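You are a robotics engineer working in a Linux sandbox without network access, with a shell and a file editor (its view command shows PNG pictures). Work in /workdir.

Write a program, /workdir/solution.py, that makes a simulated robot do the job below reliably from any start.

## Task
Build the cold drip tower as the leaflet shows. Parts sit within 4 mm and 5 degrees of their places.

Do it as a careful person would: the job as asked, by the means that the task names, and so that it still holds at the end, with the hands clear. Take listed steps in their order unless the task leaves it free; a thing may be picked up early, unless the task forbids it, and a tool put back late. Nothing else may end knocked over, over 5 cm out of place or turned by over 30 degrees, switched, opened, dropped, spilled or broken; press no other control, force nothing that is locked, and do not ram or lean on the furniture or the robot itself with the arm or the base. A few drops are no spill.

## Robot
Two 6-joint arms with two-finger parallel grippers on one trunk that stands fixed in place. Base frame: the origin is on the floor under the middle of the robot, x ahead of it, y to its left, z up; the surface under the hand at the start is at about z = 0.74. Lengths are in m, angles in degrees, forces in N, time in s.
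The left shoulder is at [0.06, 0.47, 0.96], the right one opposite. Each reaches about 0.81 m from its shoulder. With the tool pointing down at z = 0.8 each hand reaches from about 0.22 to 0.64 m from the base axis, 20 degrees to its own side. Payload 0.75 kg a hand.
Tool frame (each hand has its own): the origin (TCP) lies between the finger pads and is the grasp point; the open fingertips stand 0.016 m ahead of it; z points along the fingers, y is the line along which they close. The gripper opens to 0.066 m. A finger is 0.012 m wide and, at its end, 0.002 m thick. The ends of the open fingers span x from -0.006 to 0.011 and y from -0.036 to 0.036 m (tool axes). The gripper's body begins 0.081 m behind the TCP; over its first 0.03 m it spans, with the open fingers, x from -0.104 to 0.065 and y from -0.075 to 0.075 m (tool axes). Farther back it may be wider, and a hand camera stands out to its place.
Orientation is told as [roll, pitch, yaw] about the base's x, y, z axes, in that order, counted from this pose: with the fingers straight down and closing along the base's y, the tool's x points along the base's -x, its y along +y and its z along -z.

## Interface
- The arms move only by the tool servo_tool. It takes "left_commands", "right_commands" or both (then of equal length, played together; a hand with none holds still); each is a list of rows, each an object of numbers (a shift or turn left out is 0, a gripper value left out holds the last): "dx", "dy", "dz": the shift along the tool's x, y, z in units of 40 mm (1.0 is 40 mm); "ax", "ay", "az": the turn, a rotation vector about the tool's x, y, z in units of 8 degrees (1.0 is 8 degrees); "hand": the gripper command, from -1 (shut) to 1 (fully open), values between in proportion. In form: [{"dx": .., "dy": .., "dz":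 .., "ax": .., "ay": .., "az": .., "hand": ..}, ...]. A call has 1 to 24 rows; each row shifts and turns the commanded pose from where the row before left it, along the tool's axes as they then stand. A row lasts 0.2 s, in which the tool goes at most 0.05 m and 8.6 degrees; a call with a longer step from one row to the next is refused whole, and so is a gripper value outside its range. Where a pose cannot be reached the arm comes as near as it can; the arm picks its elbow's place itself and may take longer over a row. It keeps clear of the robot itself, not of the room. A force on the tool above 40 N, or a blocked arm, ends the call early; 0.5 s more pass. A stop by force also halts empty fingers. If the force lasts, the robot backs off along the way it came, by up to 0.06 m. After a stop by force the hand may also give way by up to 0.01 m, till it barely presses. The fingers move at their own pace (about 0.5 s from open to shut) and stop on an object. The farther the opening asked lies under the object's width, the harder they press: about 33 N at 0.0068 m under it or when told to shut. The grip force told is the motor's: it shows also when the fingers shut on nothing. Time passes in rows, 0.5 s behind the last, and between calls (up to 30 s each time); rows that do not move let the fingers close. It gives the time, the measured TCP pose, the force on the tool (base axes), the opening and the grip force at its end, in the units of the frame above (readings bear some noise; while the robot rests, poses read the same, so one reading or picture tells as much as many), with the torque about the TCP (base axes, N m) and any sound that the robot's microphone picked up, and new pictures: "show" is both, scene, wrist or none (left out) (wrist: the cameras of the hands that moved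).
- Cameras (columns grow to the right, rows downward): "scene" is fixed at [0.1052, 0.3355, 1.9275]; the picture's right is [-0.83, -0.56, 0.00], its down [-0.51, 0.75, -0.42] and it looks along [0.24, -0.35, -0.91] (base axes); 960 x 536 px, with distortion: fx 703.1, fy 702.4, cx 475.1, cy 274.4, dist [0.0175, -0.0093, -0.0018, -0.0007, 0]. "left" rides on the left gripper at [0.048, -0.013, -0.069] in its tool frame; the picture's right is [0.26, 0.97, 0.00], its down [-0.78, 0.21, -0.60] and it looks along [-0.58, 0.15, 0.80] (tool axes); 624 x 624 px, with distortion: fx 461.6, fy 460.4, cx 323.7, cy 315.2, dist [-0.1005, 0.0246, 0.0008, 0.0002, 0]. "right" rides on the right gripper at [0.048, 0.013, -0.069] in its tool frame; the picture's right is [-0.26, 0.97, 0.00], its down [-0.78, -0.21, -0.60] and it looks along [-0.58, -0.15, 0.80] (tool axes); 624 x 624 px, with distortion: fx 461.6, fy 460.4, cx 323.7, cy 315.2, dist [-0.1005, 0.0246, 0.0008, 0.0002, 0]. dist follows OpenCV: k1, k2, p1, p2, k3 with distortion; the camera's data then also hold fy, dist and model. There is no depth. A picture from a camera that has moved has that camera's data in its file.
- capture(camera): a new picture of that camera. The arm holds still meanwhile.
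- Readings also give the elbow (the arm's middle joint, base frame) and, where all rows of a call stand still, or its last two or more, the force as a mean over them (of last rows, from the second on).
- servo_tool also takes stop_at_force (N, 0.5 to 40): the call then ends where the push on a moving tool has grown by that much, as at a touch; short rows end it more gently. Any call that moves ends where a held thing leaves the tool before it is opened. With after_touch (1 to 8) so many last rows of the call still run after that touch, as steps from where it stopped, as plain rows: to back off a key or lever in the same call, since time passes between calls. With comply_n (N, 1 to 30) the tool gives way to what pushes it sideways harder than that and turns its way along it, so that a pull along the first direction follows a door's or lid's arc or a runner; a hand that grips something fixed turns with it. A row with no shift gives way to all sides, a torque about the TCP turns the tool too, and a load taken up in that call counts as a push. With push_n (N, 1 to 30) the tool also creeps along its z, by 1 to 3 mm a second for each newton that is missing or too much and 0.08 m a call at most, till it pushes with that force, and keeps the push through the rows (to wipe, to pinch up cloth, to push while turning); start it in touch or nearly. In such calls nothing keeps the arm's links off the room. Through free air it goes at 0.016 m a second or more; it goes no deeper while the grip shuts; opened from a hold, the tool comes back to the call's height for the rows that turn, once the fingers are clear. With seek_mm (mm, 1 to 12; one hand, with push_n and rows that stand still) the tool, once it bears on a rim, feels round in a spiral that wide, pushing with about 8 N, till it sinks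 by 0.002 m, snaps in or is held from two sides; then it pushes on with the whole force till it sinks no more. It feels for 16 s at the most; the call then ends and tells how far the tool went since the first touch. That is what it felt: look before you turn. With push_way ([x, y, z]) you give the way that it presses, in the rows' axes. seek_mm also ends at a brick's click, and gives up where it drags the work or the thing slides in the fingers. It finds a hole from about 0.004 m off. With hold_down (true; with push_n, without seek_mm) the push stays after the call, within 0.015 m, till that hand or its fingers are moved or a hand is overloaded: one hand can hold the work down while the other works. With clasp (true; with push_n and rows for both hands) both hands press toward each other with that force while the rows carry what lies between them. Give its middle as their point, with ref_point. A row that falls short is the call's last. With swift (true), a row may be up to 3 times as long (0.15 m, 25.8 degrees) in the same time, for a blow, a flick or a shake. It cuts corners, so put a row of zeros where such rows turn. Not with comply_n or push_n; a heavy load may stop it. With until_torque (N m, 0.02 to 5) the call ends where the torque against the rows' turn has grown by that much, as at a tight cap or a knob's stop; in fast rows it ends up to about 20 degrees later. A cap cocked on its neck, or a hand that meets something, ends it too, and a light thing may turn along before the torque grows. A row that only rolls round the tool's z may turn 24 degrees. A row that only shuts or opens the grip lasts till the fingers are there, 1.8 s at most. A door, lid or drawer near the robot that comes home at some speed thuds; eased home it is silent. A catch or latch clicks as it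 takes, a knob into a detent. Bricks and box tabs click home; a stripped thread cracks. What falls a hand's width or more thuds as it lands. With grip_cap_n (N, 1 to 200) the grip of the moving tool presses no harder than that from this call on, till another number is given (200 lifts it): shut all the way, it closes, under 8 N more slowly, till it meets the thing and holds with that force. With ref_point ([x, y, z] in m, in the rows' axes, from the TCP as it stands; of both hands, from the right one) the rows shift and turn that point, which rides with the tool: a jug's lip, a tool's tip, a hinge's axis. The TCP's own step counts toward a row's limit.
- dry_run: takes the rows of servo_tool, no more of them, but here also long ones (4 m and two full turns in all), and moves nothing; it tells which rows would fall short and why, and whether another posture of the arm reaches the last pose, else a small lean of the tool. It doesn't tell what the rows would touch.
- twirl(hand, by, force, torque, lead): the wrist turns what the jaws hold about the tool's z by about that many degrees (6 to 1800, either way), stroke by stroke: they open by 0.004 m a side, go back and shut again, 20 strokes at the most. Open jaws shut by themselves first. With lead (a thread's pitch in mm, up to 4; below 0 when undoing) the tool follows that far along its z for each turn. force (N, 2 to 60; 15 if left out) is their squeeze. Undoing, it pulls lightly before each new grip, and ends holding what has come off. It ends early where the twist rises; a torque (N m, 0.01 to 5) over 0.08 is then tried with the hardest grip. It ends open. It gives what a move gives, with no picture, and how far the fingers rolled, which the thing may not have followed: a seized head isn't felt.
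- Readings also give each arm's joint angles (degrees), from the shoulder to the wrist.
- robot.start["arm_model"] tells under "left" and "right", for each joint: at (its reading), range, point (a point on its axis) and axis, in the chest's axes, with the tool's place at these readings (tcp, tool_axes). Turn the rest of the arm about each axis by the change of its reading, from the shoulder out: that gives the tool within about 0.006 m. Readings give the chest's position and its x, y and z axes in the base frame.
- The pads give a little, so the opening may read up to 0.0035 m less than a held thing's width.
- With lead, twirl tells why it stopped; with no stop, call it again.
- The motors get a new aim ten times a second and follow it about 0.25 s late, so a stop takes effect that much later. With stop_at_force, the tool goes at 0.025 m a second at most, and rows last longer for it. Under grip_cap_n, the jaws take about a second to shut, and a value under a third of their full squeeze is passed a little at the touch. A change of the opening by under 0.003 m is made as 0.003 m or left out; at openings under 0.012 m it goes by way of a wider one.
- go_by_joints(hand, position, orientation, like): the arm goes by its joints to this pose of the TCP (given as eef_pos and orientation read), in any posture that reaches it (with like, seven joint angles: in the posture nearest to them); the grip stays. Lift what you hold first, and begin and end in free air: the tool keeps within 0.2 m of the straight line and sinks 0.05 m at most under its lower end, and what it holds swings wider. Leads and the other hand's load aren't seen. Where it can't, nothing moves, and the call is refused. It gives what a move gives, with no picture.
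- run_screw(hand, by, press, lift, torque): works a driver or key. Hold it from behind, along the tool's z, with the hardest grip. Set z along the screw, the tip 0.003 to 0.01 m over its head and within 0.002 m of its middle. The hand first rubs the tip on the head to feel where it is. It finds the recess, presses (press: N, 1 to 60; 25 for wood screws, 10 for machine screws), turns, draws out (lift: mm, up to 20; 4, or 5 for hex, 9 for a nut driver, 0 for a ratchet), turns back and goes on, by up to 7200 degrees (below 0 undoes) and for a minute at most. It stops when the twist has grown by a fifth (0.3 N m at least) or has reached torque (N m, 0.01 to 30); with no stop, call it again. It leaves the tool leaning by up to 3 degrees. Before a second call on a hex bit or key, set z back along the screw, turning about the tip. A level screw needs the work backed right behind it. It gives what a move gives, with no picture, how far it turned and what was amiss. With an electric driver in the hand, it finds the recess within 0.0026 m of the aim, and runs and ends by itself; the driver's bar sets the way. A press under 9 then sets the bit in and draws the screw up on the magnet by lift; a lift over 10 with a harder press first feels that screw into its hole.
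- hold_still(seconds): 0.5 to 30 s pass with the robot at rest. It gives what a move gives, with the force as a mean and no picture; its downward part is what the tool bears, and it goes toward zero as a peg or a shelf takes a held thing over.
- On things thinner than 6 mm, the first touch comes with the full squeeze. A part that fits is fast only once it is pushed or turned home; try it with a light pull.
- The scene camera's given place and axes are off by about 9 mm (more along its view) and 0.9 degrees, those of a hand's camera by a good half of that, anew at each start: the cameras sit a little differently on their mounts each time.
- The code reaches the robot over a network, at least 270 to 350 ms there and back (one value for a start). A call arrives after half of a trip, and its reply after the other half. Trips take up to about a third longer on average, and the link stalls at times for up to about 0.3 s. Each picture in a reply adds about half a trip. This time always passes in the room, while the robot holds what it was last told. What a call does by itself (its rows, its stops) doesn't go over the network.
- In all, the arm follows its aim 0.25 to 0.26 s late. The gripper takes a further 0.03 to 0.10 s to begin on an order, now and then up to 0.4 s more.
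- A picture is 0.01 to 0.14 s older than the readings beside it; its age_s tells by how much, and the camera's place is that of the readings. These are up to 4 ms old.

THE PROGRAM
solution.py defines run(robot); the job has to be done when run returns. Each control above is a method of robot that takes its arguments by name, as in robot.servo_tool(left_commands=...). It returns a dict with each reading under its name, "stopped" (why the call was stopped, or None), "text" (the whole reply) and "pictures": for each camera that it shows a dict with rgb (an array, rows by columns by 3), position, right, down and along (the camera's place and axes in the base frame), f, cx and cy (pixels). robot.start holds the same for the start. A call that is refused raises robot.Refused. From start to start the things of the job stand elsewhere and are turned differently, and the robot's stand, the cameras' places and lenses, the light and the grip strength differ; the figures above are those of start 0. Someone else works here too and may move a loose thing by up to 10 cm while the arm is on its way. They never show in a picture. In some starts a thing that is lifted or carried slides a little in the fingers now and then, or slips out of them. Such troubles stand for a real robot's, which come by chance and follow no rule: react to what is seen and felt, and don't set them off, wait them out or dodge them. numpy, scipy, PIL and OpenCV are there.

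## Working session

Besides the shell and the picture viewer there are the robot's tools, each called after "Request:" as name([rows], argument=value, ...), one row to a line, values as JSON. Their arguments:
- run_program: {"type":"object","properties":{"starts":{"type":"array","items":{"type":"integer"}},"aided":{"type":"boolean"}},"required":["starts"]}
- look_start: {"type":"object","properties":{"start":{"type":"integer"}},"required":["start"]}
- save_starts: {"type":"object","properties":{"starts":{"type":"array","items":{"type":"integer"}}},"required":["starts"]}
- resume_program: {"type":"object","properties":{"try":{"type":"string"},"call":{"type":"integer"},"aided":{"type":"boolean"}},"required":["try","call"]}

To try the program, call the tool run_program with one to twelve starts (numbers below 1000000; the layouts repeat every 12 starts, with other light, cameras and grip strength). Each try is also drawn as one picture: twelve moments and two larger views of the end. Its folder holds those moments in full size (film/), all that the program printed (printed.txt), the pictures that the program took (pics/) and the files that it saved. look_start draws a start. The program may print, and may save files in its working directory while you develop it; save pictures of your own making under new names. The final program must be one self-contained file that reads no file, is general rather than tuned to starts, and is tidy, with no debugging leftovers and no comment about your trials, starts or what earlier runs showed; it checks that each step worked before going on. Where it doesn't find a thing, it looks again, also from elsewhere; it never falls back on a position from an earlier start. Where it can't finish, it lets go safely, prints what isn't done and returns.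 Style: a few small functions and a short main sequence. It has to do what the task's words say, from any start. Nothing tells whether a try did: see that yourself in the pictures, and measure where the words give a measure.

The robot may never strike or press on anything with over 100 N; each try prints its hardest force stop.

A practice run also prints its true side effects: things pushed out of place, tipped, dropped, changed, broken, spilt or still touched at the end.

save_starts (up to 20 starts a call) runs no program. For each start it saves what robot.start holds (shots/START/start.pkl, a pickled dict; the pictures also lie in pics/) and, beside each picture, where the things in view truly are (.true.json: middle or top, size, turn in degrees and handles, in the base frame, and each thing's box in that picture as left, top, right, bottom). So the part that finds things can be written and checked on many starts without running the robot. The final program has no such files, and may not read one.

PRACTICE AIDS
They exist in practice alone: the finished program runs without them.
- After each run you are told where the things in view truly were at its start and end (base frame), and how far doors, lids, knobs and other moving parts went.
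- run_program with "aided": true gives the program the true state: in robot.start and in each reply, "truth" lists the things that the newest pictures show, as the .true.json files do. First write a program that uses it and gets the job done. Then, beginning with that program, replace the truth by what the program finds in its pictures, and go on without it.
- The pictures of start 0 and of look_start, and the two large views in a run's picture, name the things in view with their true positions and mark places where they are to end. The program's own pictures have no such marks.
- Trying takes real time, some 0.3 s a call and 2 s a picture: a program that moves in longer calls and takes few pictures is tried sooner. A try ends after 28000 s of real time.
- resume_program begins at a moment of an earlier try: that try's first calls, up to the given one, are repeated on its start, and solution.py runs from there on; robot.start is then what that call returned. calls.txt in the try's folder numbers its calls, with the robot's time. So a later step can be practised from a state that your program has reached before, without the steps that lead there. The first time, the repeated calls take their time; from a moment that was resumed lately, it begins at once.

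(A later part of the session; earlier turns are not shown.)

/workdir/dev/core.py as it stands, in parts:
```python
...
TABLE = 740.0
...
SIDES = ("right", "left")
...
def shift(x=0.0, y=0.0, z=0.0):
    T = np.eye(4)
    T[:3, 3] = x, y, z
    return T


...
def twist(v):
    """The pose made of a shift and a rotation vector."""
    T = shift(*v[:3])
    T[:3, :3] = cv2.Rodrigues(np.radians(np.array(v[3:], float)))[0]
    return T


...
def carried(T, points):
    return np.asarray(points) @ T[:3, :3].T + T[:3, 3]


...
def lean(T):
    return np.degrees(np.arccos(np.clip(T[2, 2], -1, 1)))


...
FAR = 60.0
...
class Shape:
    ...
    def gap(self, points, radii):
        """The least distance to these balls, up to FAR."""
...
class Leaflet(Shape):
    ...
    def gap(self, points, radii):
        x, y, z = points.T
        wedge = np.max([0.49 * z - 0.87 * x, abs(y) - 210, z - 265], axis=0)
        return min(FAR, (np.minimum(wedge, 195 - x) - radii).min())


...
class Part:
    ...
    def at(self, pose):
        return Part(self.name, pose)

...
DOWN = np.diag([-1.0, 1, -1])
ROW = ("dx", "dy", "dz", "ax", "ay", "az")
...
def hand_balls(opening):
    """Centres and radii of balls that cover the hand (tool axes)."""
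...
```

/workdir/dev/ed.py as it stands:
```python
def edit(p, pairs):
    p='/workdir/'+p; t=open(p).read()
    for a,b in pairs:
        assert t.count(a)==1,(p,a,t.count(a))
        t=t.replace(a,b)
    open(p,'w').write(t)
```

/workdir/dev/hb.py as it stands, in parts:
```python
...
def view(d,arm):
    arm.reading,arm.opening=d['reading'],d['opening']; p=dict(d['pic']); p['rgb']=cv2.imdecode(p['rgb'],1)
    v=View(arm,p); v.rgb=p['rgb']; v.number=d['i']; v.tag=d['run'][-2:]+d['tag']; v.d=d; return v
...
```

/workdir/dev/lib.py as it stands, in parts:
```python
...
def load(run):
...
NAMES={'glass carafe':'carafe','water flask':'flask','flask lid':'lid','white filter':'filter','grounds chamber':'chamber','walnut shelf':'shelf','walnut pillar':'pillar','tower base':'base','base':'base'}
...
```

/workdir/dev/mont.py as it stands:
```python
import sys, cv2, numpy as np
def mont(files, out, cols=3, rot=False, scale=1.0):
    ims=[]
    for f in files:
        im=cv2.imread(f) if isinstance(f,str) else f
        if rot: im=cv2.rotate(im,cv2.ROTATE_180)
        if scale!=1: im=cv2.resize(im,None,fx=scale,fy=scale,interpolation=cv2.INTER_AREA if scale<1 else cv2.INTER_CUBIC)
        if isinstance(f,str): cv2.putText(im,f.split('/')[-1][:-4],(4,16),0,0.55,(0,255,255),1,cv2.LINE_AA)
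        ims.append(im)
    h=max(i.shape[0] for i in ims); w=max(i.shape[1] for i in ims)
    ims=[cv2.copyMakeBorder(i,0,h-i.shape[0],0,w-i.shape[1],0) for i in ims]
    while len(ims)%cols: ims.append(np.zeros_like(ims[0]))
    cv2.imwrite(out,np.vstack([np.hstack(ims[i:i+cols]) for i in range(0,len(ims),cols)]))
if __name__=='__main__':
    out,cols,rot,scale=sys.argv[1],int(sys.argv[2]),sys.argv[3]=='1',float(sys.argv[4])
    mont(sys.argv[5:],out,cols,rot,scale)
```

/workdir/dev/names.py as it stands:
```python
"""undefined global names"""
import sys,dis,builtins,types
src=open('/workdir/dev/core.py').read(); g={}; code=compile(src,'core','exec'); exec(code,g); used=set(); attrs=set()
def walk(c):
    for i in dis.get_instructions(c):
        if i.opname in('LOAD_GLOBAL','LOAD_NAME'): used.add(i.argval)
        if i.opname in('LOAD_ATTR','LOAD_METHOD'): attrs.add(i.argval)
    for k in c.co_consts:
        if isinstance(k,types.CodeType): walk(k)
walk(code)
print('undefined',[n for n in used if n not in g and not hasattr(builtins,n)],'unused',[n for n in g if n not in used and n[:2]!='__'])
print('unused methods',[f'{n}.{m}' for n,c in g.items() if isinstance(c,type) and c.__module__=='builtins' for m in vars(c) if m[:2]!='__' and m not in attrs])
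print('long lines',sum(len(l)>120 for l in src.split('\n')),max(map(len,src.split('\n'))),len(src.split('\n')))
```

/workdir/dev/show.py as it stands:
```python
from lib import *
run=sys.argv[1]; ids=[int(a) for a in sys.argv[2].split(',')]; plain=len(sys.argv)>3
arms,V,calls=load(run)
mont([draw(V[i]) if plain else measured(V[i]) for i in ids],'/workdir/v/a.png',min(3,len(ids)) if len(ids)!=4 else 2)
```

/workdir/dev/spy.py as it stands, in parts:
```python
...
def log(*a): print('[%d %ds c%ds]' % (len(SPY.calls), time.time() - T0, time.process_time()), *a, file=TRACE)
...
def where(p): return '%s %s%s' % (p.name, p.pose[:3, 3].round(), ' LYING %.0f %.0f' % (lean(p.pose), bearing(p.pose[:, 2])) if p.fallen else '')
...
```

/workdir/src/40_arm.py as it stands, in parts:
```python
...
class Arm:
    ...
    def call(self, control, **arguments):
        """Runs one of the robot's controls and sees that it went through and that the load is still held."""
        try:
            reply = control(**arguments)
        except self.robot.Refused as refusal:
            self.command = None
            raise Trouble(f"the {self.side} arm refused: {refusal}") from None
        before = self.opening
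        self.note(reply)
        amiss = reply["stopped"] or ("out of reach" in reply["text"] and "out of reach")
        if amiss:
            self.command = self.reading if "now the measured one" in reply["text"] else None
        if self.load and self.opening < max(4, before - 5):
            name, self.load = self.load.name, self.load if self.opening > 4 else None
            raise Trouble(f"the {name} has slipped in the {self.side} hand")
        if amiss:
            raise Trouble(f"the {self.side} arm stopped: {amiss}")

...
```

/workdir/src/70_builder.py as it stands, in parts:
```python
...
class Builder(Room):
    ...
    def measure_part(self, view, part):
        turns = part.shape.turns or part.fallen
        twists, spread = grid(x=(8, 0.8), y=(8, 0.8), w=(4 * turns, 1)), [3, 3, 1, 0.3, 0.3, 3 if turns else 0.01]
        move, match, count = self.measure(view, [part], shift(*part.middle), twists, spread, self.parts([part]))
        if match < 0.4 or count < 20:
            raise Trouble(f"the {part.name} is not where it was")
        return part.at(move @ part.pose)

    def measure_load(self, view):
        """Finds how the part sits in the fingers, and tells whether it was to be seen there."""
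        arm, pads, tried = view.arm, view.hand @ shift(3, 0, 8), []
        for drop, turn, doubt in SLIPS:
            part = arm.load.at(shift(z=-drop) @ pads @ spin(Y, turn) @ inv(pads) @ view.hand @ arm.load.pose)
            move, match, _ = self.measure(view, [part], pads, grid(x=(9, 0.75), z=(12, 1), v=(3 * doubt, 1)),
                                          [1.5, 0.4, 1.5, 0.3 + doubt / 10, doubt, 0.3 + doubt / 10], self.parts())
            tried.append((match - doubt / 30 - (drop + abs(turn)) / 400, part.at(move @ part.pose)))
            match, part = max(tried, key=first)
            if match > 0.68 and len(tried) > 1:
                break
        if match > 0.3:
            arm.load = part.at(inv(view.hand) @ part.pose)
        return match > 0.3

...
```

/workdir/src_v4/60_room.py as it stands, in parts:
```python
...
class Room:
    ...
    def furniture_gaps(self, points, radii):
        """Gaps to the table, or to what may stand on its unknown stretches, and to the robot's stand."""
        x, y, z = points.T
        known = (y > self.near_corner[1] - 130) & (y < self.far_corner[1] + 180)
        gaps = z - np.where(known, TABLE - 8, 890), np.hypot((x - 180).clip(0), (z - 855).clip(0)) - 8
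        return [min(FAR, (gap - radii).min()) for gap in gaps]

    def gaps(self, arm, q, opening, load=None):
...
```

```bash
cd /workdir; sed -n 72,103p runs/019_start49/trace.txt | cut -c1-200; cd dev; cat > /tmp/a.py <<'E'
import sys; sys.path.insert(0,'/workdir/dev')
from lib import *
arms,V,calls=load('019_start49')
for i in range(50,59):
    v=V[i]; print(i,v.d['tag'],v.d['call'],'open',round(v.opening,1),'hand',v.hand[:3,3].round(),[ (np.round(np.array(t['centre'])*1000),t.get('tilt')) for t in (v.truth or []) if t['name']=='walnut pillar' and 'centre' in t])
print([t for t in V[52].truth if t['name']=='walnut pillar'][:2])
for i in range(158,186):
    n,kw,r=calls[i]; print(i,n,len(kw.get('left_commands',[])),r.get('left_eef_pos'),r.get('left_opening'),r.get('left_force'))
for i in (277,307,338,380):
    for j in (i-1,i):
        n,kw,r=calls[j]; print(j,n,r.get('left_eef_pos'),r.get('left_orientation'),r.get('left_joint angles'),r.get('left_elbow'),r.get('left_force'))
E
OMP_NUM_THREADS=1 python3 /tmp/a.py; python3 show.py 019_start49 51,52,53,54,56,57
```

```text
[157 599s c105s]   view 50 measure_part pillar [-0.7  1.3  1.2  0.  -0.2 -0. ] match 0.92 n 99
[159 602s c105s]   view 51 measure_part pillar [ 0.2 -0.  -0.  -0.1 -0.1 -0. ] match 0.94 n 102
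[161 603s c105s]     grip 20.6 force 33.0
[163 605s c105s] TROUBLE the pillar has slipped in the left hand
[163 605s c105s] FREE HAND
[165 608s c105s]   view 52 measure_load pillar [ 3.4 -0.3  1.3  0.5 -0.  -0.3] match 0.82 n 56
[165 609s c106s]   view 52 measure_load pillar [ 3.3 -0.2  1.4  0.7  0.3 -0.4] match 0.82 n 55
[168 614s c106s]   view 53 measure_load pillar [ 0.7 -0.  -0.4 -0.2  0.   0.1] match 0.76 n 57
[168 615s c107s]   view 53 measure_load pillar [ 0.3  0.   0.1 -0.1  0.9  0.1] match 0.75 n 56
[169 616s c107s]   lowered False [12.1  5.5 21.4  1.  -2.2  0.6] F [-0.4, -0.1, 16.8]
[171 619s c107s]   view 54 measure_load pillar [ 5.4  0.1 -2.8  0.3  0.  -0.2] match 0.49 n 46
[171 619s c107s]   view 54 measure_load pillar [ 6.1  0.1 -2.7  0.7  4.8 -0.4] match 0.83 n 42
[172 620s c107s]   lowered False [ 8.8  4.9 18.3  0.8 -1.5  0.6] F [0.2, -0.4, 13.5]
[174 623s c107s]   view 55 measure_load pillar [ 3.  -0.4 -2.2  0.3 -0.  -0.3] match 0.53 n 38
[174 623s c107s]   view 55 measure_load pillar [ 2.9 -0.3 -2.1  1.2  2.2 -1. ] match 0.84 n 36
[175 624s c107s]   lowered False [ 9.6  5.6 18.5  0.9 -1.9  0.4] F [2.6, -0.5, 13.9]
[177 627s c108s]   view 56 measure_load pillar [ 1.5  0.  -1.1 -0.2  0.   0.2] match 0.57 n 35
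[177 627s c108s]   view 56 measure_load pillar [ 0.4  0.1 -0.2 -0.1  4.3  0.2] match 0.76 n 33
[177 627s c108s]   view 56 measure_load pillar [ 1.7  0.2  0.4 -0.3  1.5  0.3] match 0.68 n 43
[177 627s c108s]   view 56 measure_load pillar [-0.   0.5 -1.7 -0.4  1.6  0.5] match 0.49 n 44
[177 627s c108s]   view 56 measure_load pillar [ 1.3  0.7 -1.2 -0.3  0.6  0.5] match 0.17 n 42
[177 627s c108s]   view 56 measure_load pillar [ 1.9 -0.1 -0.1 -1.2  1.7  0.5] match 0.40 n 53
[177 627s c108s]   view 56 measure_load pillar [-0.   0.2  0.3  0.1 -8.2  0. ] match 0.79 n 32
[177 627s c108s]   view 56 measure_load pillar [ 0.6 -0.   0.6 -2.2  4.3  0.3] match 0.43 n 80
[177 628s c108s]   view 56 measure_load pillar [ 0.1  0.1  0.   0.3 -0.6 -0.3] match 0.34 n 25
[178 630s c108s]   lowered False [ 9.6  5.9 19.5  0.9 -1.7  0.5] F [-0.1, -0.9, 14.1]
[180 632s c109s]   view 57 measure_load pillar [ 2.2  0.1 -1.9 -0.2  0.   0.3] match 0.58 n 31
[180 632s c109s]   view 57 measure_load pillar [ 1.6  0.1 -1.3 -0.3  3.6  0.3] match 0.84 n 30
[181 634s c109s]   lowered False [ 6.8  4.1 17.3  0.7 -1.3  0.4] F [0.2, -1.0, 12.5]
[182 635s c109s] TROUBLE the pillar has slipped in the left hand
[182 635s c109s] FREE HAND
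[185 640s c109s] !! servo_tool None ['heard: thud']
50 take 157 open 38.5 hand [433. 307. 902.] [(array([ 369., -117.,  825.]), 0), (array([387., 231., 815.]), 0), (array([383., 175., 815.]), 0), (array([447., 282., 815.]), 0), (array([443., 227., 815.]), 0), (array([438., 171., 815.]), 0)]
51 take 159 open 38.5 hand [438. 297. 880.] [(array([ 369., -117.,  825.]), 0), (array([387., 231., 815.]), 0), (array([383., 175., 815.]), 0), (array([447., 282., 815.]), 0), (array([443., 227., 815.]), 0), (array([438., 171., 815.]), 0)]
52 free_hand 165 open 8.8 hand [449. 279. 883.] [(array([ 369., -117.,  825.]), 0), (array([387., 231., 815.]), 0), (array([383., 175., 815.]), 0), (array([447., 283., 819.]), 0), (array([443., 227., 815.]), 0), (array([438., 171., 815.]), 0)]
53 put 168 open 8.8 hand [525. 322. 877.] [(array([ 369., -117.,  825.]), 0), (array([388., 231., 815.]), 0), (array([383., 175., 815.]), 0), (array([521., 329., 812.]), 1), (array([443., 227., 815.]), 0), (array([439., 171., 815.]), 0)]
54 put 171 open 5.9 hand [535. 318. 877.] [(array([ 369., -117.,  825.]), 0), (array([388., 231., 815.]), 0), (array([383., 175., 815.]), 0), (array([526., 330., 822.]), 2), (array([443., 227., 815.]), 0), (array([439., 171., 815.]), 0)]
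55 put 174 open 5.3 hand [538. 317. 879.] [(array([ 369., -117.,  825.]), 0), (array([388., 231., 815.]), 0), (array([383., 175., 815.]), 0), (array([527., 330., 825.]), 2), (array([443., 227., 815.]), 0), (array([439., 171., 815.]), 0)]
56 put 177 open 5.3 hand [540. 315. 879.] [(array([ 369., -117.,  825.]), 0), (array([388., 231., 815.]), 0), (array([383., 175., 815.]), 0), (array([529., 330., 825.]), 3), (array([443., 227., 815.]), 0), (array([439., 171., 815.]), 0)]
57 put 180 open 4.6 hand [541. 313. 880.] [(array([ 369., -117.,  825.]), 0), (array([388., 231., 815.]), 0), (array([383., 175., 815.]), 0), (array([530., 328., 827.]), 2), (array([443., 227., 815.]), 0), (array([439., 171., 815.]), 0)]
58 look_at 186 open 66.1 hand [ 277.  412. 1074.] [(array([ 369., -117.,  825.]), 0), (array([388., 231., 815.]), 0), (array([383., 175., 815.]), 0), (array([165., 472.,  11.]), 90), (array([443., 227., 815.]), 0), (array([439., 171., 815.]), 0)]
[{'name': 'walnut pillar', 'centre': [0.369, -0.117, 0.825], 'size': [0.022, 0.021, 0.126], 'yaw': 83.0, 'tilt': 0, 'foot_top_z': [0.762, 0.888]}, {'name': 'walnut pillar', 'centre': [0.387, 0.231, 0.815], 'size': [0.022, 0.021, 0.126], 'yaw': 86.0, 'tilt': 0, 'foot_top_z': [0.752, 0.878]}]
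158 capture 0 None None None
159 servo_tool 7 [0.4461, 0.2801, 0.8461] 0.0385 [-5.9, 3.0, 2.7]
160 servo_tool 1 [0.4465, 0.2796, 0.8463] 0.0206 [-6.5, 2.2, 3.8]
161 servo_tool 5 [0.4468, 0.28, 0.8595] 0.0206 [0.5, -0.5, -8.4]
162 servo_tool 4 [0.4469, 0.2799, 0.8799] 0.0088 [0.2, -0.5, -6.9]
163 servo_tool 1 [0.4468, 0.2799, 0.8814] 0.0088 [1.7, -0.5, -7.2]
164 capture 0 None None None
165 servo_tool 6 [0.5261, 0.3258, 0.933] 0.0088 [-9.2, 1.7, -0.5]
166 servo_tool 4 [0.5225, 0.3239, 0.8751] 0.0088 [1.9, 0.1, 2.9]
167 capture 0 None None None
168 servo_tool 7 [0.5318, 0.32, 0.8568] 0.0063 [-0.4, -0.1, 16.8]
169 servo_tool 6 [0.5326, 0.3188, 0.8751] 0.0059 [0.1, 0.1, -6.6]
170 capture 0 None None None
171 servo_tool 7 [0.5342, 0.3163, 0.8551] 0.0053 [0.2, -0.4, 13.5]
172 servo_tool 6 [0.5354, 0.3175, 0.8763] 0.0053 [-0.8, 0.2, -7.2]
173 capture 0 None None None
174 servo_tool 8 [0.5363, 0.3145, 0.8557] 0.0053 [2.6, -0.5, 13.9]
175 servo_tool 6 [0.537, 0.3154, 0.8764] 0.0053 [1.0, 0.4, -6.8]
176 capture 0 None None None
177 servo_tool 8 [0.5378, 0.3111, 0.857] 0.0053 [-0.1, -0.9, 14.1]
178 servo_tool 6 [0.5377, 0.3124, 0.8764] 0.0046 [0.5, -0.7, -6.4]
179 capture 0 None None None
180 servo_tool 8 [0.5377, 0.3134, 0.8553] 0.0042 [0.2, -1.0, 12.5]
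181 servo_tool 6 [0.5375, 0.3155, 0.8769] 0.0035 [0.9, -0.2, -7.6]
182 servo_tool 6 [0.523, 0.3239, 0.8749] 0.0035 [-9.5, 3.4, 0.0]
183 servo_tool 16 [0.2764, 0.4157, 1.0752] 0.0035 [6.9, -1.0, 2.7]
184 servo_tool 1 [0.2761, 0.416, 1.0753] 0.0661 [1.2, -0.7, 0.6]
185 capture 0 None None None
276 go_by_joints [0.3274, 0.5236, 1.07] [1.0, 0.9, 10.9] [-10.6, -15.7, 0.0, 104.8, -1.0, 91.8, 0.2] [0.0362, 0.4659, 1.2648] [0.8, 1.0, 0.0]
277 servo_tool [0.523, 0.5138, 1.0826] [1.1, -3.7, 7.1] [-4.9, 20.0, 0.0, 58.4, -1.2, 98.0, 2.0] [0.2181, 0.4831, 1.2221] [-2.5, -2.0, 4.2]
306 go_by_joints [0.326, 0.5194, 1.071] [-0.1, 2.1, 10.7] [-10.6, -15.3, 0.0, 104.3, 0.1, 93.2, 0.1] [0.0381, 0.4659, 1.2652] [-1.2, 0.4, -0.1]
307 servo_tool [0.5202, 0.5096, 1.0716] [-0.3, -2.2, 6.7] [-5.1, 20.0, 0.0, 60.5, 0.3, 97.4, 1.6] [0.2181, 0.4839, 1.222] [-2.4, -0.4, 4.4]
337 go_by_joints [0.3246, 0.5212, 1.0689] [0.5, 1.9, 11.1] [-10.6, -15.6, 0.0, 105.0, -0.5, 92.6, 0.5] [0.0371, 0.466, 1.2651] [-0.4, 0.5, -0.4]
338 servo_tool [0.5212, 0.5148, 1.1029] [0.6, -2.9, 8.8] [-5.2, 21.6, 0.0, 51.8, -0.8, 103.7, 3.4] [0.2251, 0.4851, 1.2168] [1.3, 0.7, 6.2]
379 go_by_joints [0.3268, 0.5204, 1.0691] [0.6, 1.9, 10.6] [-10.3, -15.3, 0.0, 104.6, -0.6, 92.7, 0.2] [0.039, 0.4661, 1.2649] [5.1, -0.2, -0.1]
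380 servo_tool [0.5208, 0.5104, 1.0701] [0.5, -2.6, 6.6] [-4.8, 19.8, 0.0, 61.1, -0.6, 96.6, 1.7] [0.2167, 0.4829, 1.2221] [-7.5, -0.7, 1.8]
```

View /workdir/v/a.png

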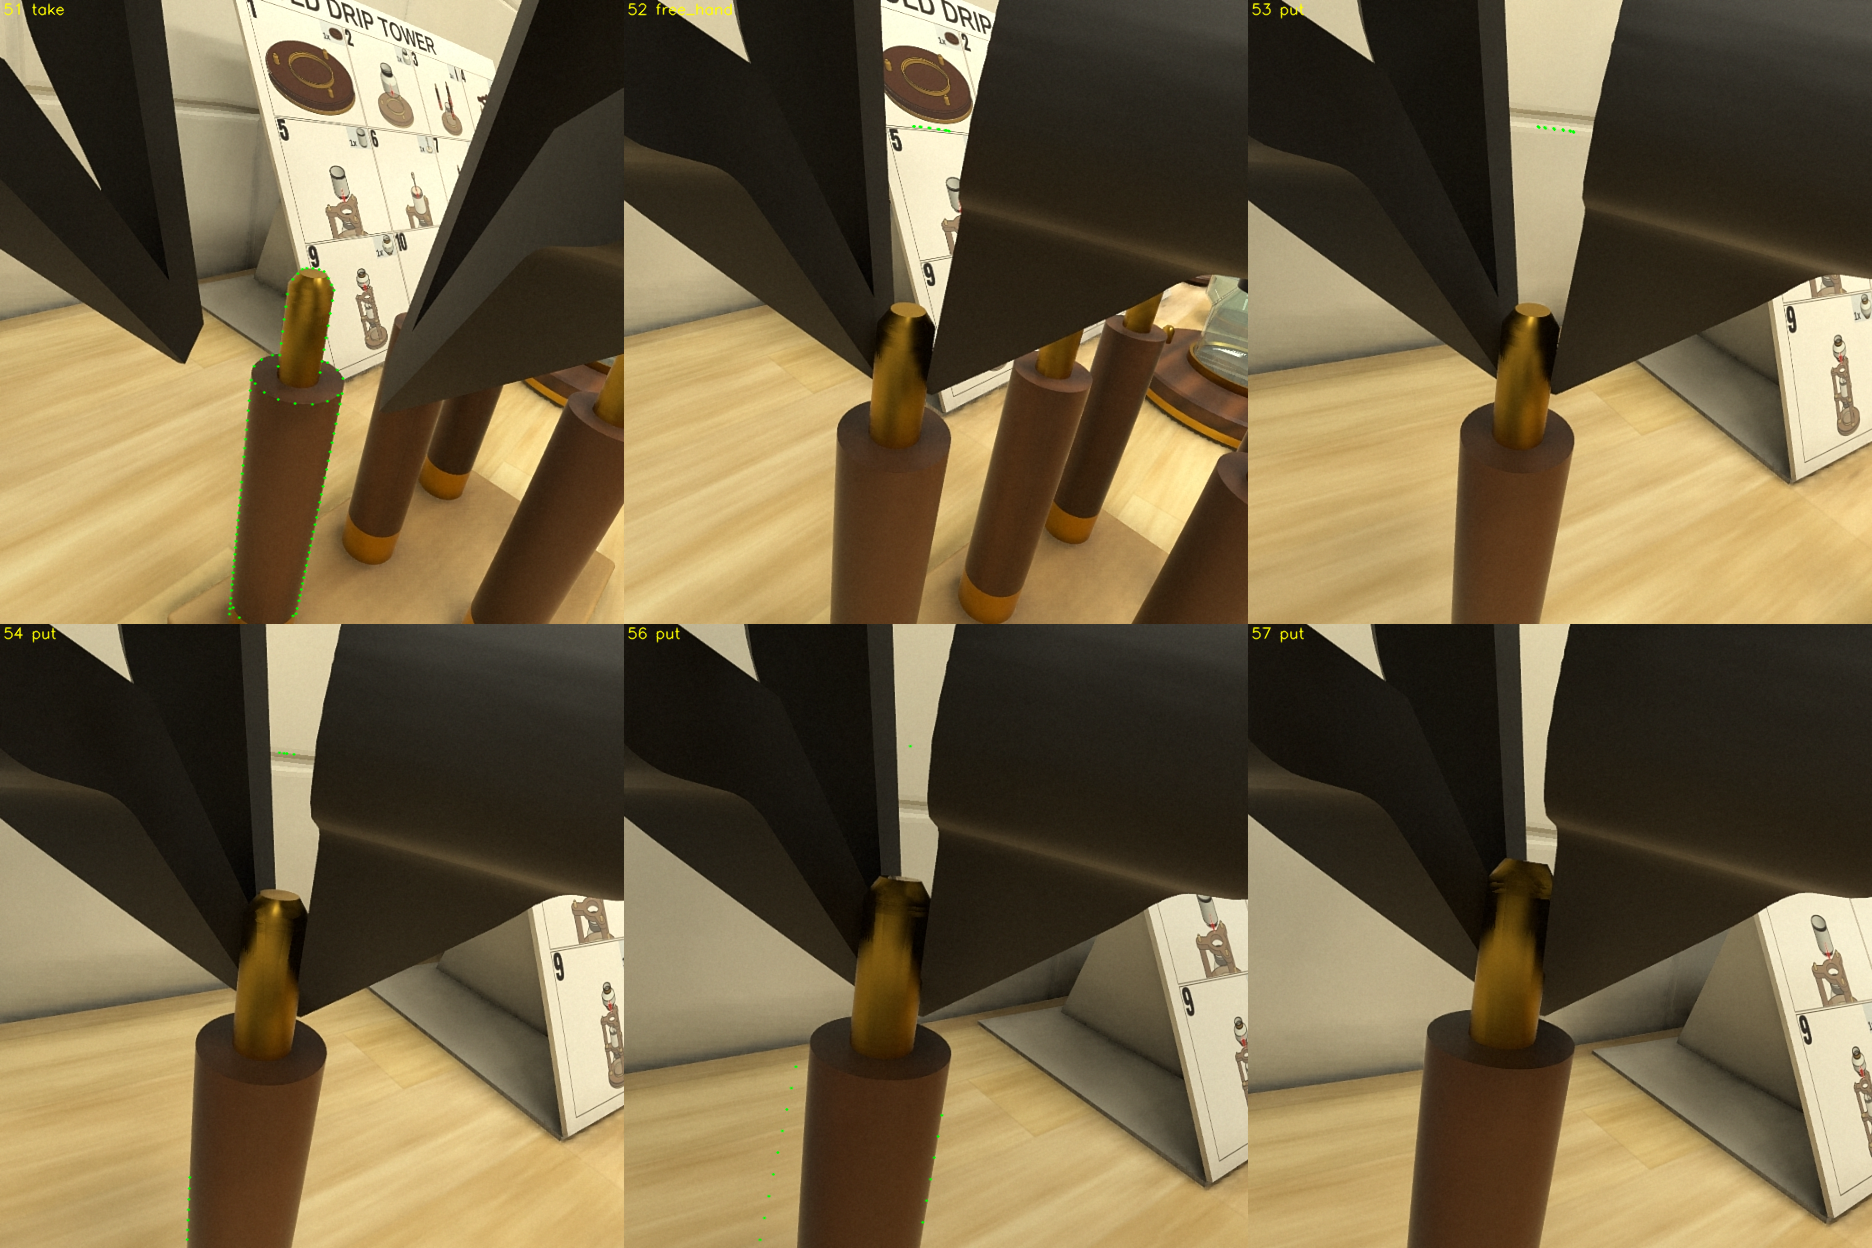

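```bash
cd /workdir/dev; cat > /tmp/a.py <<'E'
import sys; sys.path.insert(0,'/workdir/dev')
from lib import *
arms,V,calls=load('019_start49')
for i in (277,307,338,380):
    n,kw,r=calls[i]; p=calls[i-1][2]
    T=shift(*np.array(p['left_eef_pos'])*1000); T[:3,:3]=Rotation.from_euler('xyz',p['left_orientation'],degrees=True).as_matrix()@DOWN
    rows=kw['left_commands']; print(i,len(rows))
    for k,row in enumerate(rows):
        T=T@twist(np.array([row[a] for a in ROW])*[40,40,40,8,8,8])
        if k in (9,10,11,12,13,len(rows)-1):
            c,rad=hand_balls(66); P=carried(T,c); j=(P[:,0]+rad).argmax()
            print('  row',k+1,T[:3,3].round(),'lean %.0f'%(180-lean(T)),'front',P[j].round(),rad[j])
seen=set()
for v in V:
    for t in v.truth or []:
        if t['name'] not in seen and t['name'] not in NAMES: seen.add(t['name']); print(t)
E
OMP_NUM_THREADS=1 python3 /tmp/a.py; ls ../runs/019_start49 ../runs/019_start49/film | head -40
```

```text
277 16
  row 10 [ 532.  512. 1079.] lean 6 front [ 628.  499. 1189.] 4
  row 11 [ 550.  508. 1074.] lean 6 front [ 644.  495. 1185.] 4
  row 12 [ 566.  504. 1068.] lean 7 front [ 659.  490. 1180.] 4
  row 13 [ 582.  499. 1061.] lean 8 front [ 673.  485. 1174.] 4
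  row 14 [ 596.  495. 1053.] lean 8 front [ 687.  480. 1167.] 4
  row 16 [ 623.  484. 1035.] lean 10 front [ 710.  468. 1151.] 4
307 15
  row 10 [ 539.  504. 1066.] lean 4 front [ 637.  494. 1174.] 4
  row 11 [ 558.  501. 1059.] lean 5 front [ 654.  489. 1168.] 4
  row 12 [ 575.  496. 1051.] lean 6 front [ 670.  484. 1161.] 4
  row 13 [ 591.  492. 1042.] lean 7 front [ 684.  479. 1154.] 4
  row 14 [ 607.  487. 1032.] lean 8 front [ 698.  473. 1145.] 4
  row 15 [ 621.  481. 1021.] lean 8 front [ 711.  466. 1136.] 4
338 16
  row 10 [ 504.  515. 1104.] lean 4 front [ 603.  508. 1211.] 4
  row 11 [ 519.  513. 1103.] lean 5 front [ 617.  505. 1212.] 4
  row 12 [ 534.  510. 1101.] lean 6 front [ 630.  502. 1211.] 4
  row 13 [ 548.  507. 1099.] lean 6 front [ 643.  498. 1209.] 4
  row 14 [ 562.  504. 1095.] lean 7 front [ 655.  494. 1207.] 4
  row 16 [ 586.  497. 1086.] lean 9 front [ 677.  486. 1200.] 4
380 15
  row 10 [ 539.  503. 1063.] lean 5 front [ 637.  491. 1171.] 4
  row 11 [ 557.  499. 1056.] lean 6 front [ 653.  486. 1165.] 4
  row 12 [ 575.  495. 1048.] lean 6 front [ 669.  481. 1159.] 4
  row 13 [ 591.  490. 1040.] lean 7 front [ 684.  475. 1152.] 4
  row 14 [ 606.  485. 1030.] lean 8 front [ 697.  469. 1143.] 4
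  row 15 [ 620.  479. 1020.] lean 9 front [ 710.  463. 1134.] 4
{'name': 'roast sign', 'centre': [0.395, -0.665, 0.813], 'size': [0.27, 0.006, 0.135], 'yaw': 0.0, 'tilt': 0, 'foot_top_z': [0.746, 0.881]}
{'name': 'sign holder', 'centre': [0.395, -0.665, 0.751], 'size': [0.2, 0.044, 0.022], 'yaw': 0.0, 'tilt': 0, 'foot_top_z': [0.74, 0.762]}
{'name': 'tower leaflet', 'centre': [0.622, -0.072, 0.873], 'size': [0.42, 0.193, 0.265], 'yaw': -93.0, 'tilt': 0, 'foot_top_z': [0.74, 1.005]}
{'name': 'peg board', 'centre': [0.415, 0.229, 0.751], 'size': [0.16, 0.1, 0.023], 'yaw': -94.0, 'tilt': 0, 'foot_top_z': [0.74, 0.763]}
{'name': 'door lever', 'centre': [0.664, 0.661, 1.021], 'handles': [[0.586, 0.692, 1.022]], 'moves': 'turns', 'axis': [-1.0, 0.0, 0.0], 'pivot': [0.644, 0.622, 1.02], 'now': -0.0, 'shut_open': [0.0, 40.0]}
{'name': 'light switch rocker', 'centre': [0.734, 0.3, 1.193], 'handles': [[0.734, 0.3, 1.173]], 'moves': 'turns', 'axis': [0.0, -1.0, 0.0], 'pivot': [0.735, 0.3, 1.193], 'now': 7.0, 'shut_open': [-7.0, 7.0]}
{'name': 'black-labelled bean jar', 'centre': [0.315, -0.745, 0.775], 'size': [0.034, 0.034, 0.07], 'yaw': -90.0, 'tilt': 0, 'foot_top_z': [0.74, 0.81]}
{'name': 'brown-labelled bean jar', 'centre': [0.475, -0.745, 0.775], 'size': [0.034, 0.034, 0.07], 'yaw': -90.0, 'tilt': 0, 'foot_top_z': [0.74, 0.81]}
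../runs/019_start49:
calls.txt
film
film.png
log.pkl
pics
printed.txt
solution.py
trace.txt

../runs/019_start49/film:
00_0s.png
01_27s.png
02_72s.png
03_98s.png
04_158s.png
05_202s.png
06_283s.png
07_350s.png
08_433s.png
09_568s.png
10_808s.png
11_907s.png
```

Request:
look_start(start=49)

```text
time: 0.0
left_eef_pos: [0.3329, 0.1183, 1.0136]
left_orientation: [1.0, 0.8, -0.3]
left_force: [0.5, 0.1, -0.3]
left_wrist_torque: [0.02, -0.02, 0.0]
left_opening: 0.0661
left_finger_force: 0.0
left_joint angles: [52.2, 18.1, 0.0, 74.5, 0.1, 88.7, 51.8]
left_elbow: [0.152, 0.3521, 1.227]
right_eef_pos: [0.394, -0.4717, 1.0069]
right_orientation: [0.1, 1.1, 0.0]
right_force: [0.1, 0.0, 0.0]
right_wrist_torque: [-0.02, 0.04, 0.02]
right_opening: 0.0661
right_finger_force: 0.0
right_joint angles: [-0.3, -3.1, 0.0, 103.9, 0.1, 80.4, -0.3]
right_elbow: [0.103, -0.47, 1.2631]
chest position: [-0.0, 0.0001, 0.9598]
chest axes: [[1.0, 0.0, 0.0], [0.0, 1.0, 0.0], [0.0, 0.0, 1.0]]
pictures: runs/020_start49/pics/000_scene.png, runs/020_start49/pics/000_right.png, runs/020_start49/pics/000_left.png
```

View /workdir/runs/020_start49/pics/000_scene.png

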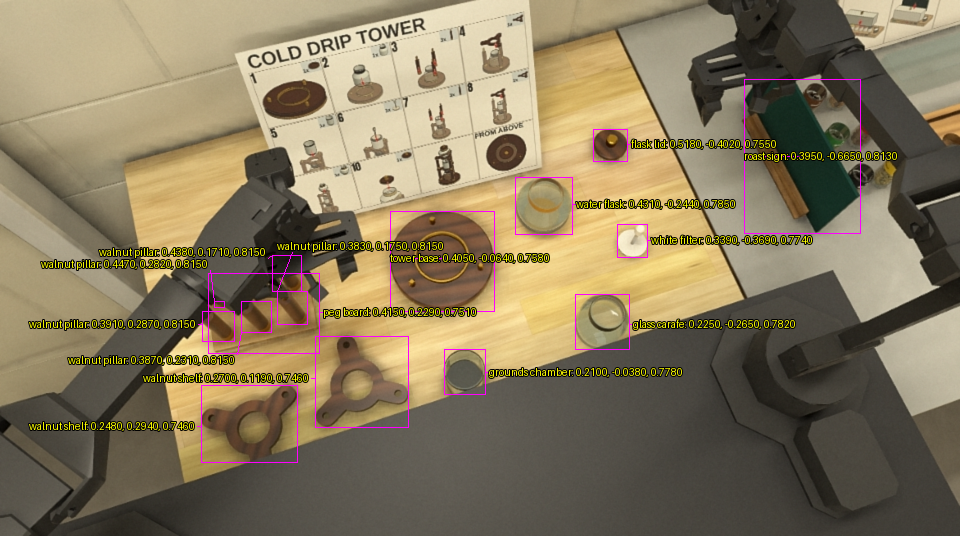

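```bash
cd /workdir/dev; cat > /tmp/a.py <<'E'
import sys; sys.path.insert(0,'/workdir/dev')
from lib import *
import re,pickle
# openings after slips
for f in sorted(glob.glob('/workdir/runs/01[3-9]*/log.pkl')):
    V,calls=pickle.load(open(f,'rb'))[:2]
    o=[(i,s,round(r[s+'_opening']*1000,1)) for i,(n,kw,r) in enumerate(calls) for s in SIDES if s+'_opening' in r and r[s+'_opening']<0.0105]
    if o:
        vals=[x[2] for x in o]; u=[v for k,v in enumerate(vals) if k==0 or abs(v-vals[k-1])>0.25]
        print(f.split('/')[-2],u[:14])
E
OMP_NUM_THREADS=1 python3 /tmp/a.py; cd ..; cat runs/01[3-9]*/trace.txt | grep measure_part | sed -E 's/.*measure_part ([a-z]+) .*match ([0-9.]+) n ([0-9]+)/\1 \2 \3/' | awk '$2<0.56' | sort -k2 -n | tr '\n' ';'
```

```text
016_start36 [8.8, 8.5]
016_start37 [8.7, 9.2, 9.5, 9.0, 9.5, 10.0, 8.5, 6.3]
016_start38 [8.7, 9.0, 8.7]
018_start44 [8.7]
019_start49 [8.8, 6.3, 5.9, 5.3, 4.6, 4.2, 3.5]
019_start50 [0.0]
filter 0.03 96;pillar 0.03 104;pillar 0.06 112;shelf 0.06 203;shelf 0.10 209;flask 0.15 98;pillar 0.15 73;flask 0.29 86;shelf 0.29 183;flask 0.32 84;flask 0.33 90;flask 0.34 85;shelf 0.36 170;flask 0.37 87;shelf 0.37 172;flask 0.38 88;carafe 0.40 111;flask 0.40 86;filter 0.41 52;chamber 0.44 127;chamber 0.45 127;filter 0.45 43;pillar 0.46 101;filter 0.47 55;carafe 0.48 78;carafe 0.49 103;pillar 0.49 110;carafe 0.50 116;carafe 0.50 75;filter 0.50 49;filter 0.50 59;pillar 0.50 119;filter 0.51 89;pillar 0.51 109;pillar 0.51 48;carafe 0.52 108;carafe 0.52 82;pillar 0.52 110;carafe 0.53 112;carafe 0.53 115;carafe 0.53 72;carafe 0.53 92;chamber 0.53 119;filter 0.53 58;filter 0.53 88;pillar 0.53 100;pillar 0.53 111;carafe 0.54 114;filter 0.54 56;pillar 0.54 104;pillar 0.54 110;pillar 0.54 111;pillar 0.54 112;pillar 0.54 113;pillar 0.55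 110;pillar 0.55 112;
```

```bash
cd /workdir/dev; cat > /tmp/b.py <<'E'
import sys; sys.path.insert(0,'/workdir/dev')
from lib import *
import pickle
# per layout: how far the hand has been in x at |y|>380 during overviews; and non-part truth things
seen={}
for f in sorted(glob.glob('/workdir/runs/01[3-9]*/log.pkl')):
    st=int(f.split('start')[1].split('/')[0]); V,calls=pickle.load(open(f,'rb'))[:2]
    for d in V:
        for t in d['truth'] or []:
            if t['name'] not in NAMES and t['name'] not in('peg board',) and 'centre' in t: seen.setdefault(st%12,{}).setdefault(t['name'],t)
for l in sorted(seen):
    print(l,'; '.join('%s %s %s'%(n[:18],(np.array(t['centre'])*1000).round().astype(int).tolist(),'top%d'%(t['foot_top_z'][1]*1000) if 'foot_top_z' in t else '') for n,t in seen[l].items() if 'foot_top_z' not in t or t['foot_top_z'][1]>0.87))
arms,V,calls=load('019_start49')
for v in V[:8]:
    c,rad=hand_balls(66); P=carried(v.hand,c); j=(P[:,0]+rad).argmax(); print(v.number,v.hand[:3,3].round(),P[j].round())
E
OMP_NUM_THREADS=1 python3 /tmp/b.py
```

```text
Traceback (most recent call last):
  File "/tmp/b.py", line 9, in <module>
    for t in d['truth'] or []:
             ~^^^^^^^^^
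IndexError: invalid index to scalar variable.
```

```bash
cd /workdir/dev; sed -i 's#01\[3-9\]\*#01[6-9]*#' /tmp/b.py; OMP_NUM_THREADS=1 python3 /tmp/b.py; cd ..; grep -H measure_part runs/01[3-9]*/trace.txt | grep -E "(flask|shelf) .*match 0\.(29|3.|40)" | cut -c1-150
```

```text
0 roast sign [545, -715, 813] top881; tower leaflet [741, -80, 873] top1004; door lever [814, 611, 1021] 
1 roast sign [395, -665, 813] top881; tower leaflet [622, -72, 873] top1004; light switch rocke [734, 300, 1193] ; door lever [664, 661, 1021] 
2 door lever [764, 561, 1021] ; tower leaflet [715, -206, 873] top1004; roast sign [495, -765, 813] top881; light switch rocke [834, 200, 1193] 
3 roast sign [495, -565, 813] top881; tower leaflet [719, 45, 873] top1004
4 roast sign [545, -615, 813] top881; tower leaflet [771, 2, 873] top1004
5 roast sign [495, -715, 813] top881; tower leaflet [710, -57, 873] top1004; door lever [764, 611, 1021] 
6 roast sign [495, -665, 813] top881; tower leaflet [729, -74, 873] top1004
7 roast sign [495, -565, 813] top881; tower leaflet [718, 60, 873] top1004
8 roast sign [495, -565, 813] top881; tower leaflet [717, 22, 873] top1004
9 roast sign [545, -615, 813] top881; tower leaflet [776, 65, 873] top1004
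10 roast sign [495, -565, 813] top881; tower leaflet [709, 60, 873] top1004
11 door lever [764, 611, 1021] ; roast sign [495, -715, 813] top881; tower leaflet [703, -114, 873] top1004
0 [ 277. -384. 1069.] [ 407. -374. 1177.]
1 [ 456. -385. 1049.] [ 563. -392. 1180.]
2 [ 461. -167. 1050.] [ 560. -128. 1181.]
3 [ 280. -154. 1069.] [ 379.  -69. 1177.]
4 [ 277.  383. 1068.] [ 407.  373. 1176.]
5 [ 457.  385. 1051.] [ 563.  393. 1151.]
6 [ 460.  168. 1050.] [ 559.  129. 1150.]
7 [ 279.  154. 1070.] [ 379.   67. 1177.]
runs/015_start22/trace.txt:[625 3813s c2687s]   view 155 measure_part flask [ 5.1  2.4 -2.   0.1 -0.1  1.3] match 0.34 n 85
runs/015_start22/trace.txt:[661 4465s c3238s]   view 169 measure_part flask [ 4.8  1.8 -1.7  0.  -0.   2. ] match 0.37 n 87
runs/015_start22/trace.txt:[698 5002s c3686s]   view 184 measure_part flask [ 1.6  1.1 -0.3  0.  -0.1 -1. ] match 0.29 n 86
runs/015_start22/trace.txt:[732 5063s c3689s]   view 197 measure_part flask [ 0.5  1.6 -1.4 -0.  -0.  -0.9] match 0.33 n 90
runs/015_start22/trace.txt:[797 6246s c4722s]   view 224 measure_part flask [ 1.3  1.3 -1.1  0.  -0.1 -0.7] match 0.32 n 84
runs/015_start22/trace.txt:[831 6321s c4725s]   view 237 measure_part flask [ 4.8  1.6 -1.8 -0.   0.   0.9] match 0.40 n 86
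runs/015_start22/trace.txt:[833 6324s c4726s]   view 238 measure_part flask [-0.2  0.5 -0.6  0.  -0.   0.2] match 0.38 n 88
runs/016_start30/trace.txt:[448 1412s c187s]   view 122 measure_part shelf [-0.3  1.5 -1.  -0.2  0.1  1.1] match 0.29 n 183
runs/016_start30/trace.txt:[502 1508s c195s]   view 140 measure_part shelf [-0.7 -2.9 -0.3 -0.1  0.  -3.2] match 0.36 n 170
runs/016_start30/trace.txt:[555 1612s c203s]   view 158 measure_part shelf [-0.3 -3.4 -0.3 -0.1  0.  -3.5] match 0.37 n 172
```

```bash
cd /workdir; cp -r src src_v5; python3 - <<'E'
import sys; sys.path.insert(0,'dev'); from ed import edit
edit('src/60_room.py',[('''        """Gaps to the table, or to what may stand on its unknown stretches, and to the robot's stand."""
        x, y, z = points.T
        known = (y > self.near_corner[1] - 130) & (y < self.far_corner[1] + 180)
        gaps = z - np.where(known, TABLE - 8, 890), np.hypot((x - 180).clip(0), (z - 855).clip(0)) - 8
        return [min(FAR, (gap - radii).min()) for gap in gaps]
''','''        """Gaps to the table, to the robot's stand, and to what may stand or jut out beside the parts' stretch."""
        x, y, z = points.T
        aside = np.maximum(self.near_corner[1] - y, y - self.far_corner[1])
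        table = z - np.where(aside < np.where(y > 0, 180, 130), TABLE - 8, 890)
        stand = np.hypot((x - 180).clip(0), (z - 855).clip(0)) - 8
        wall = np.hypot((600 - x).clip(0), np.maximum(380 - abs(y), 70 - aside).clip(0))
        return [min(FAR, (gap - radii).min()) for gap in (table, stand, wall)]
''')])
edit('src/70_builder.py',[('''        arm, pads, tried = view.arm, view.hand @ shift(3, 0, 8), []
''','''        arm, pads, tried = view.arm, view.hand @ shift(3, 0, 8), []
        fingertips = carried(pads, [(0, sign * (view.opening / 2 + 4), 4) for sign in (-1, 1)])
'''),('''            tried.append((match - doubt / 30 - (drop + abs(turn)) / 400, part.at(move @ part.pose)))
''','''            part = part.at(move @ part.pose)
            tried.append((match * (part.gap(fingertips) > 0) - doubt / 30 - (drop + abs(turn)) / 400, part))
'''),('if match < 0.4 or count < 20:','if match < 0.36 or count < 20:')])
edit('src/40_arm.py',[('''self.opening < max(4, before - 5)''','''self.opening < max(2, before - 5)'''),('self.load if self.opening > 4 else None','self.load if self.opening > 2 else None')])
E
python3 dev/build.py dev/spy.py; python3 dev/names.py | tail -3; cat dev/hb3.py | head -40; grep -n "" runs/018_start44/trace.txt | grep -A28 "slipped" | cut -c1-170 | head -60
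```

```text
undefined [] unused ['run']
unused methods []
long lines 14 133 1314
"""hb3.py run first: replays one sequence and draws it"""
from hb import *
r,i0=sys.argv[1],int(sys.argv[2]); B=B0(); ims=[]
seq=next(s for s in SEQ if s[0]['run'][-2:]==r and any(d['i']==i0 for d in s))
f=B.measure
def m(*a):
    x=f(*a); print('%.2f'%x[1],end=' '); return x
B.measure=m
m0=seq[0]['measures'][0]; name=m0['parts'][0][0]; arm=FakeArm(seq[0]['side'],seq[0]['cal'])
for k,d in enumerate(seq):
    v=view(d,arm); B.o=[Part(*x) for x in d['measures'][0]['others']]
    if k==0: arm.load=Part(name,inv(v.hand)@m0['parts'][0][1])
    B.measure_load(v); p=arm.load.at(v.hand@arm.load.pose)
    t=min([(np.array(t['centre'])*1000,t['tilt']) for t in d['truth'] if t['name']==TN[name]],key=lambda t:norm(t[0]-p.middle))
    print(d['i'],d['opening'],p.middle,'%.1f'%lean(p.pose),t); ims.append(draw(v,[p],1,B.o))
mont(ims[:6],'/workdir/v/a.png',3)
277:[350 589s c139s] TROUBLE the pillar has slipped in the left hand
278:[350 589s c139s] FREE HAND
279:[352 591s c139s]   view 80 measure_load pillar [-1.1 -0.5 -0.5 -0.2  0.   0.1] match 0.68 n 75
280:[352 591s c139s]   view 80 measure_load pillar [-2.1 -0.4  0.3 -0.2  1.5  0. ] match 0.72 n 74
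281:[352 591s c139s]   view 80 measure_load pillar [-1.3 -0.3  0.9 -0.2  1.   0.1] match 0.85 n 62
282:[355 597s c140s]   view 81 measure_load pillar [ 0.4 -0.1  0.8  0.1  0.  -0. ] match 0.75 n 64
283:[355 597s c140s]   view 81 measure_load pillar [ 0.   0.1  1.3  0.2  0.5 -0.1] match 0.77 n 63
284:[356 599s c140s]   lowered False [ 6.3 -2.  14.9 -0.2 -1.4 -0.6] F [0.0, -0.4, 13.5]
285:[358 601s c140s]   view 82 measure_load pillar [ 2.3 -0.  -0.8 -0.2  0.   0.1] match 0.57 n 64
286:[358 601s c140s]   view 82 measure_load pillar [-0.2  0.1  0.7 -0.   3.5  0. ] match 0.74 n 58
287:[358 602s c140s]   view 82 measure_load pillar [-0.  -0.1 -1.6 -0.2  1.9  0.1] match 0.69 n 68
288:[358 602s c140s]   view 82 measure_load pillar [ 0.5 -0.1 -0.8 -0.2  1.6  0.1] match 0.56 n 71
289:[358 602s c141s]   view 82 measure_load pillar [ 0.1 -0.1 -1.7 -0.2  1.3  0.1] match 0.47 n 63
290:[358 602s c141s]   view 82 measure_load pillar [ 2.7 -0.   0.8 -0.2 15.   0.1] match 0.75 n 67
291:[358 602s c141s]   view 82 measure_load pillar [-0.9  0.3  1.5  0.1 -9.3 -0.1] match 0.79 n 57
292:[358 602s c141s]   view 82 measure_load pillar [ 1.6  0.8  1.5 -1.6  2.7  0.1] match 0.39 n 86
293:[358 602s c141s]   view 82 measure_load pillar [ -1.7   0.4   3.4   0.2 -20.4  -0.3] match 0.65 n 55
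294:[359 605s c141s]   lowered False [ 7.4 -0.4 13.8 -0.2 -1.3  0.3] F [1.5, 0.2, 12.6]
295:[361 608s c141s]   view 83 measure_load pillar [ 1.6  0.2 -1.9 -0.   0.   0. ] match 0.67 n 57
296:[361 608s c142s]   view 83 measure_load pillar [-0.2 -0.   0.  -0.   3.5  0. ] match 0.69 n 54
297:[361 608s c142s]   view 83 measure_load pillar [-1.6 -0.1 -3.5 -0.2  2.   0.1] match 0.67 n 62
298:[361 608s c142s]   view 83 measure_load pillar [ 0.9 -0.1 -0.8 -0.2  1.6  0.1] match 0.54 n 67
299:[361 608s c142s]   view 83 measure_load pillar [ 0.5 -0.  -1.7 -0.2  1.2  0.1] match 0.38 n 59
300:[361 608s c142s]   view 83 measure_load pillar [ 2.1 -0.  -0.5 -0.1 15.2  0. ] match 0.72 n 54
301:[361 608s c142s]   view 83 measure_load pillar [-1.3  0.2  1.1  0.2 -8.8 -0.2] match 0.82 n 52
302:[362 610s c142s]   lowered False [ 6.2  0.4 13.4 -0.4 -1.2  0.2] F [1.6, -1.9, 10.5]
303:[364 614s c142s]   view 84 measure_load pillar [10.1 -0.2  6.4  0.1  0.  -0. ] match 0.67 n 58
304:[364 614s c142s]   view 84 measure_load pillar [-0.1  0.1 -0.7  0.2  2.7 -0.2] match 0.72 n 49
305:[364 614s c142s]   view 84 measure_load pillar [-1.9 -0.  -1.9 -0.3  0.9  0.2] match 0.66 n 59
```

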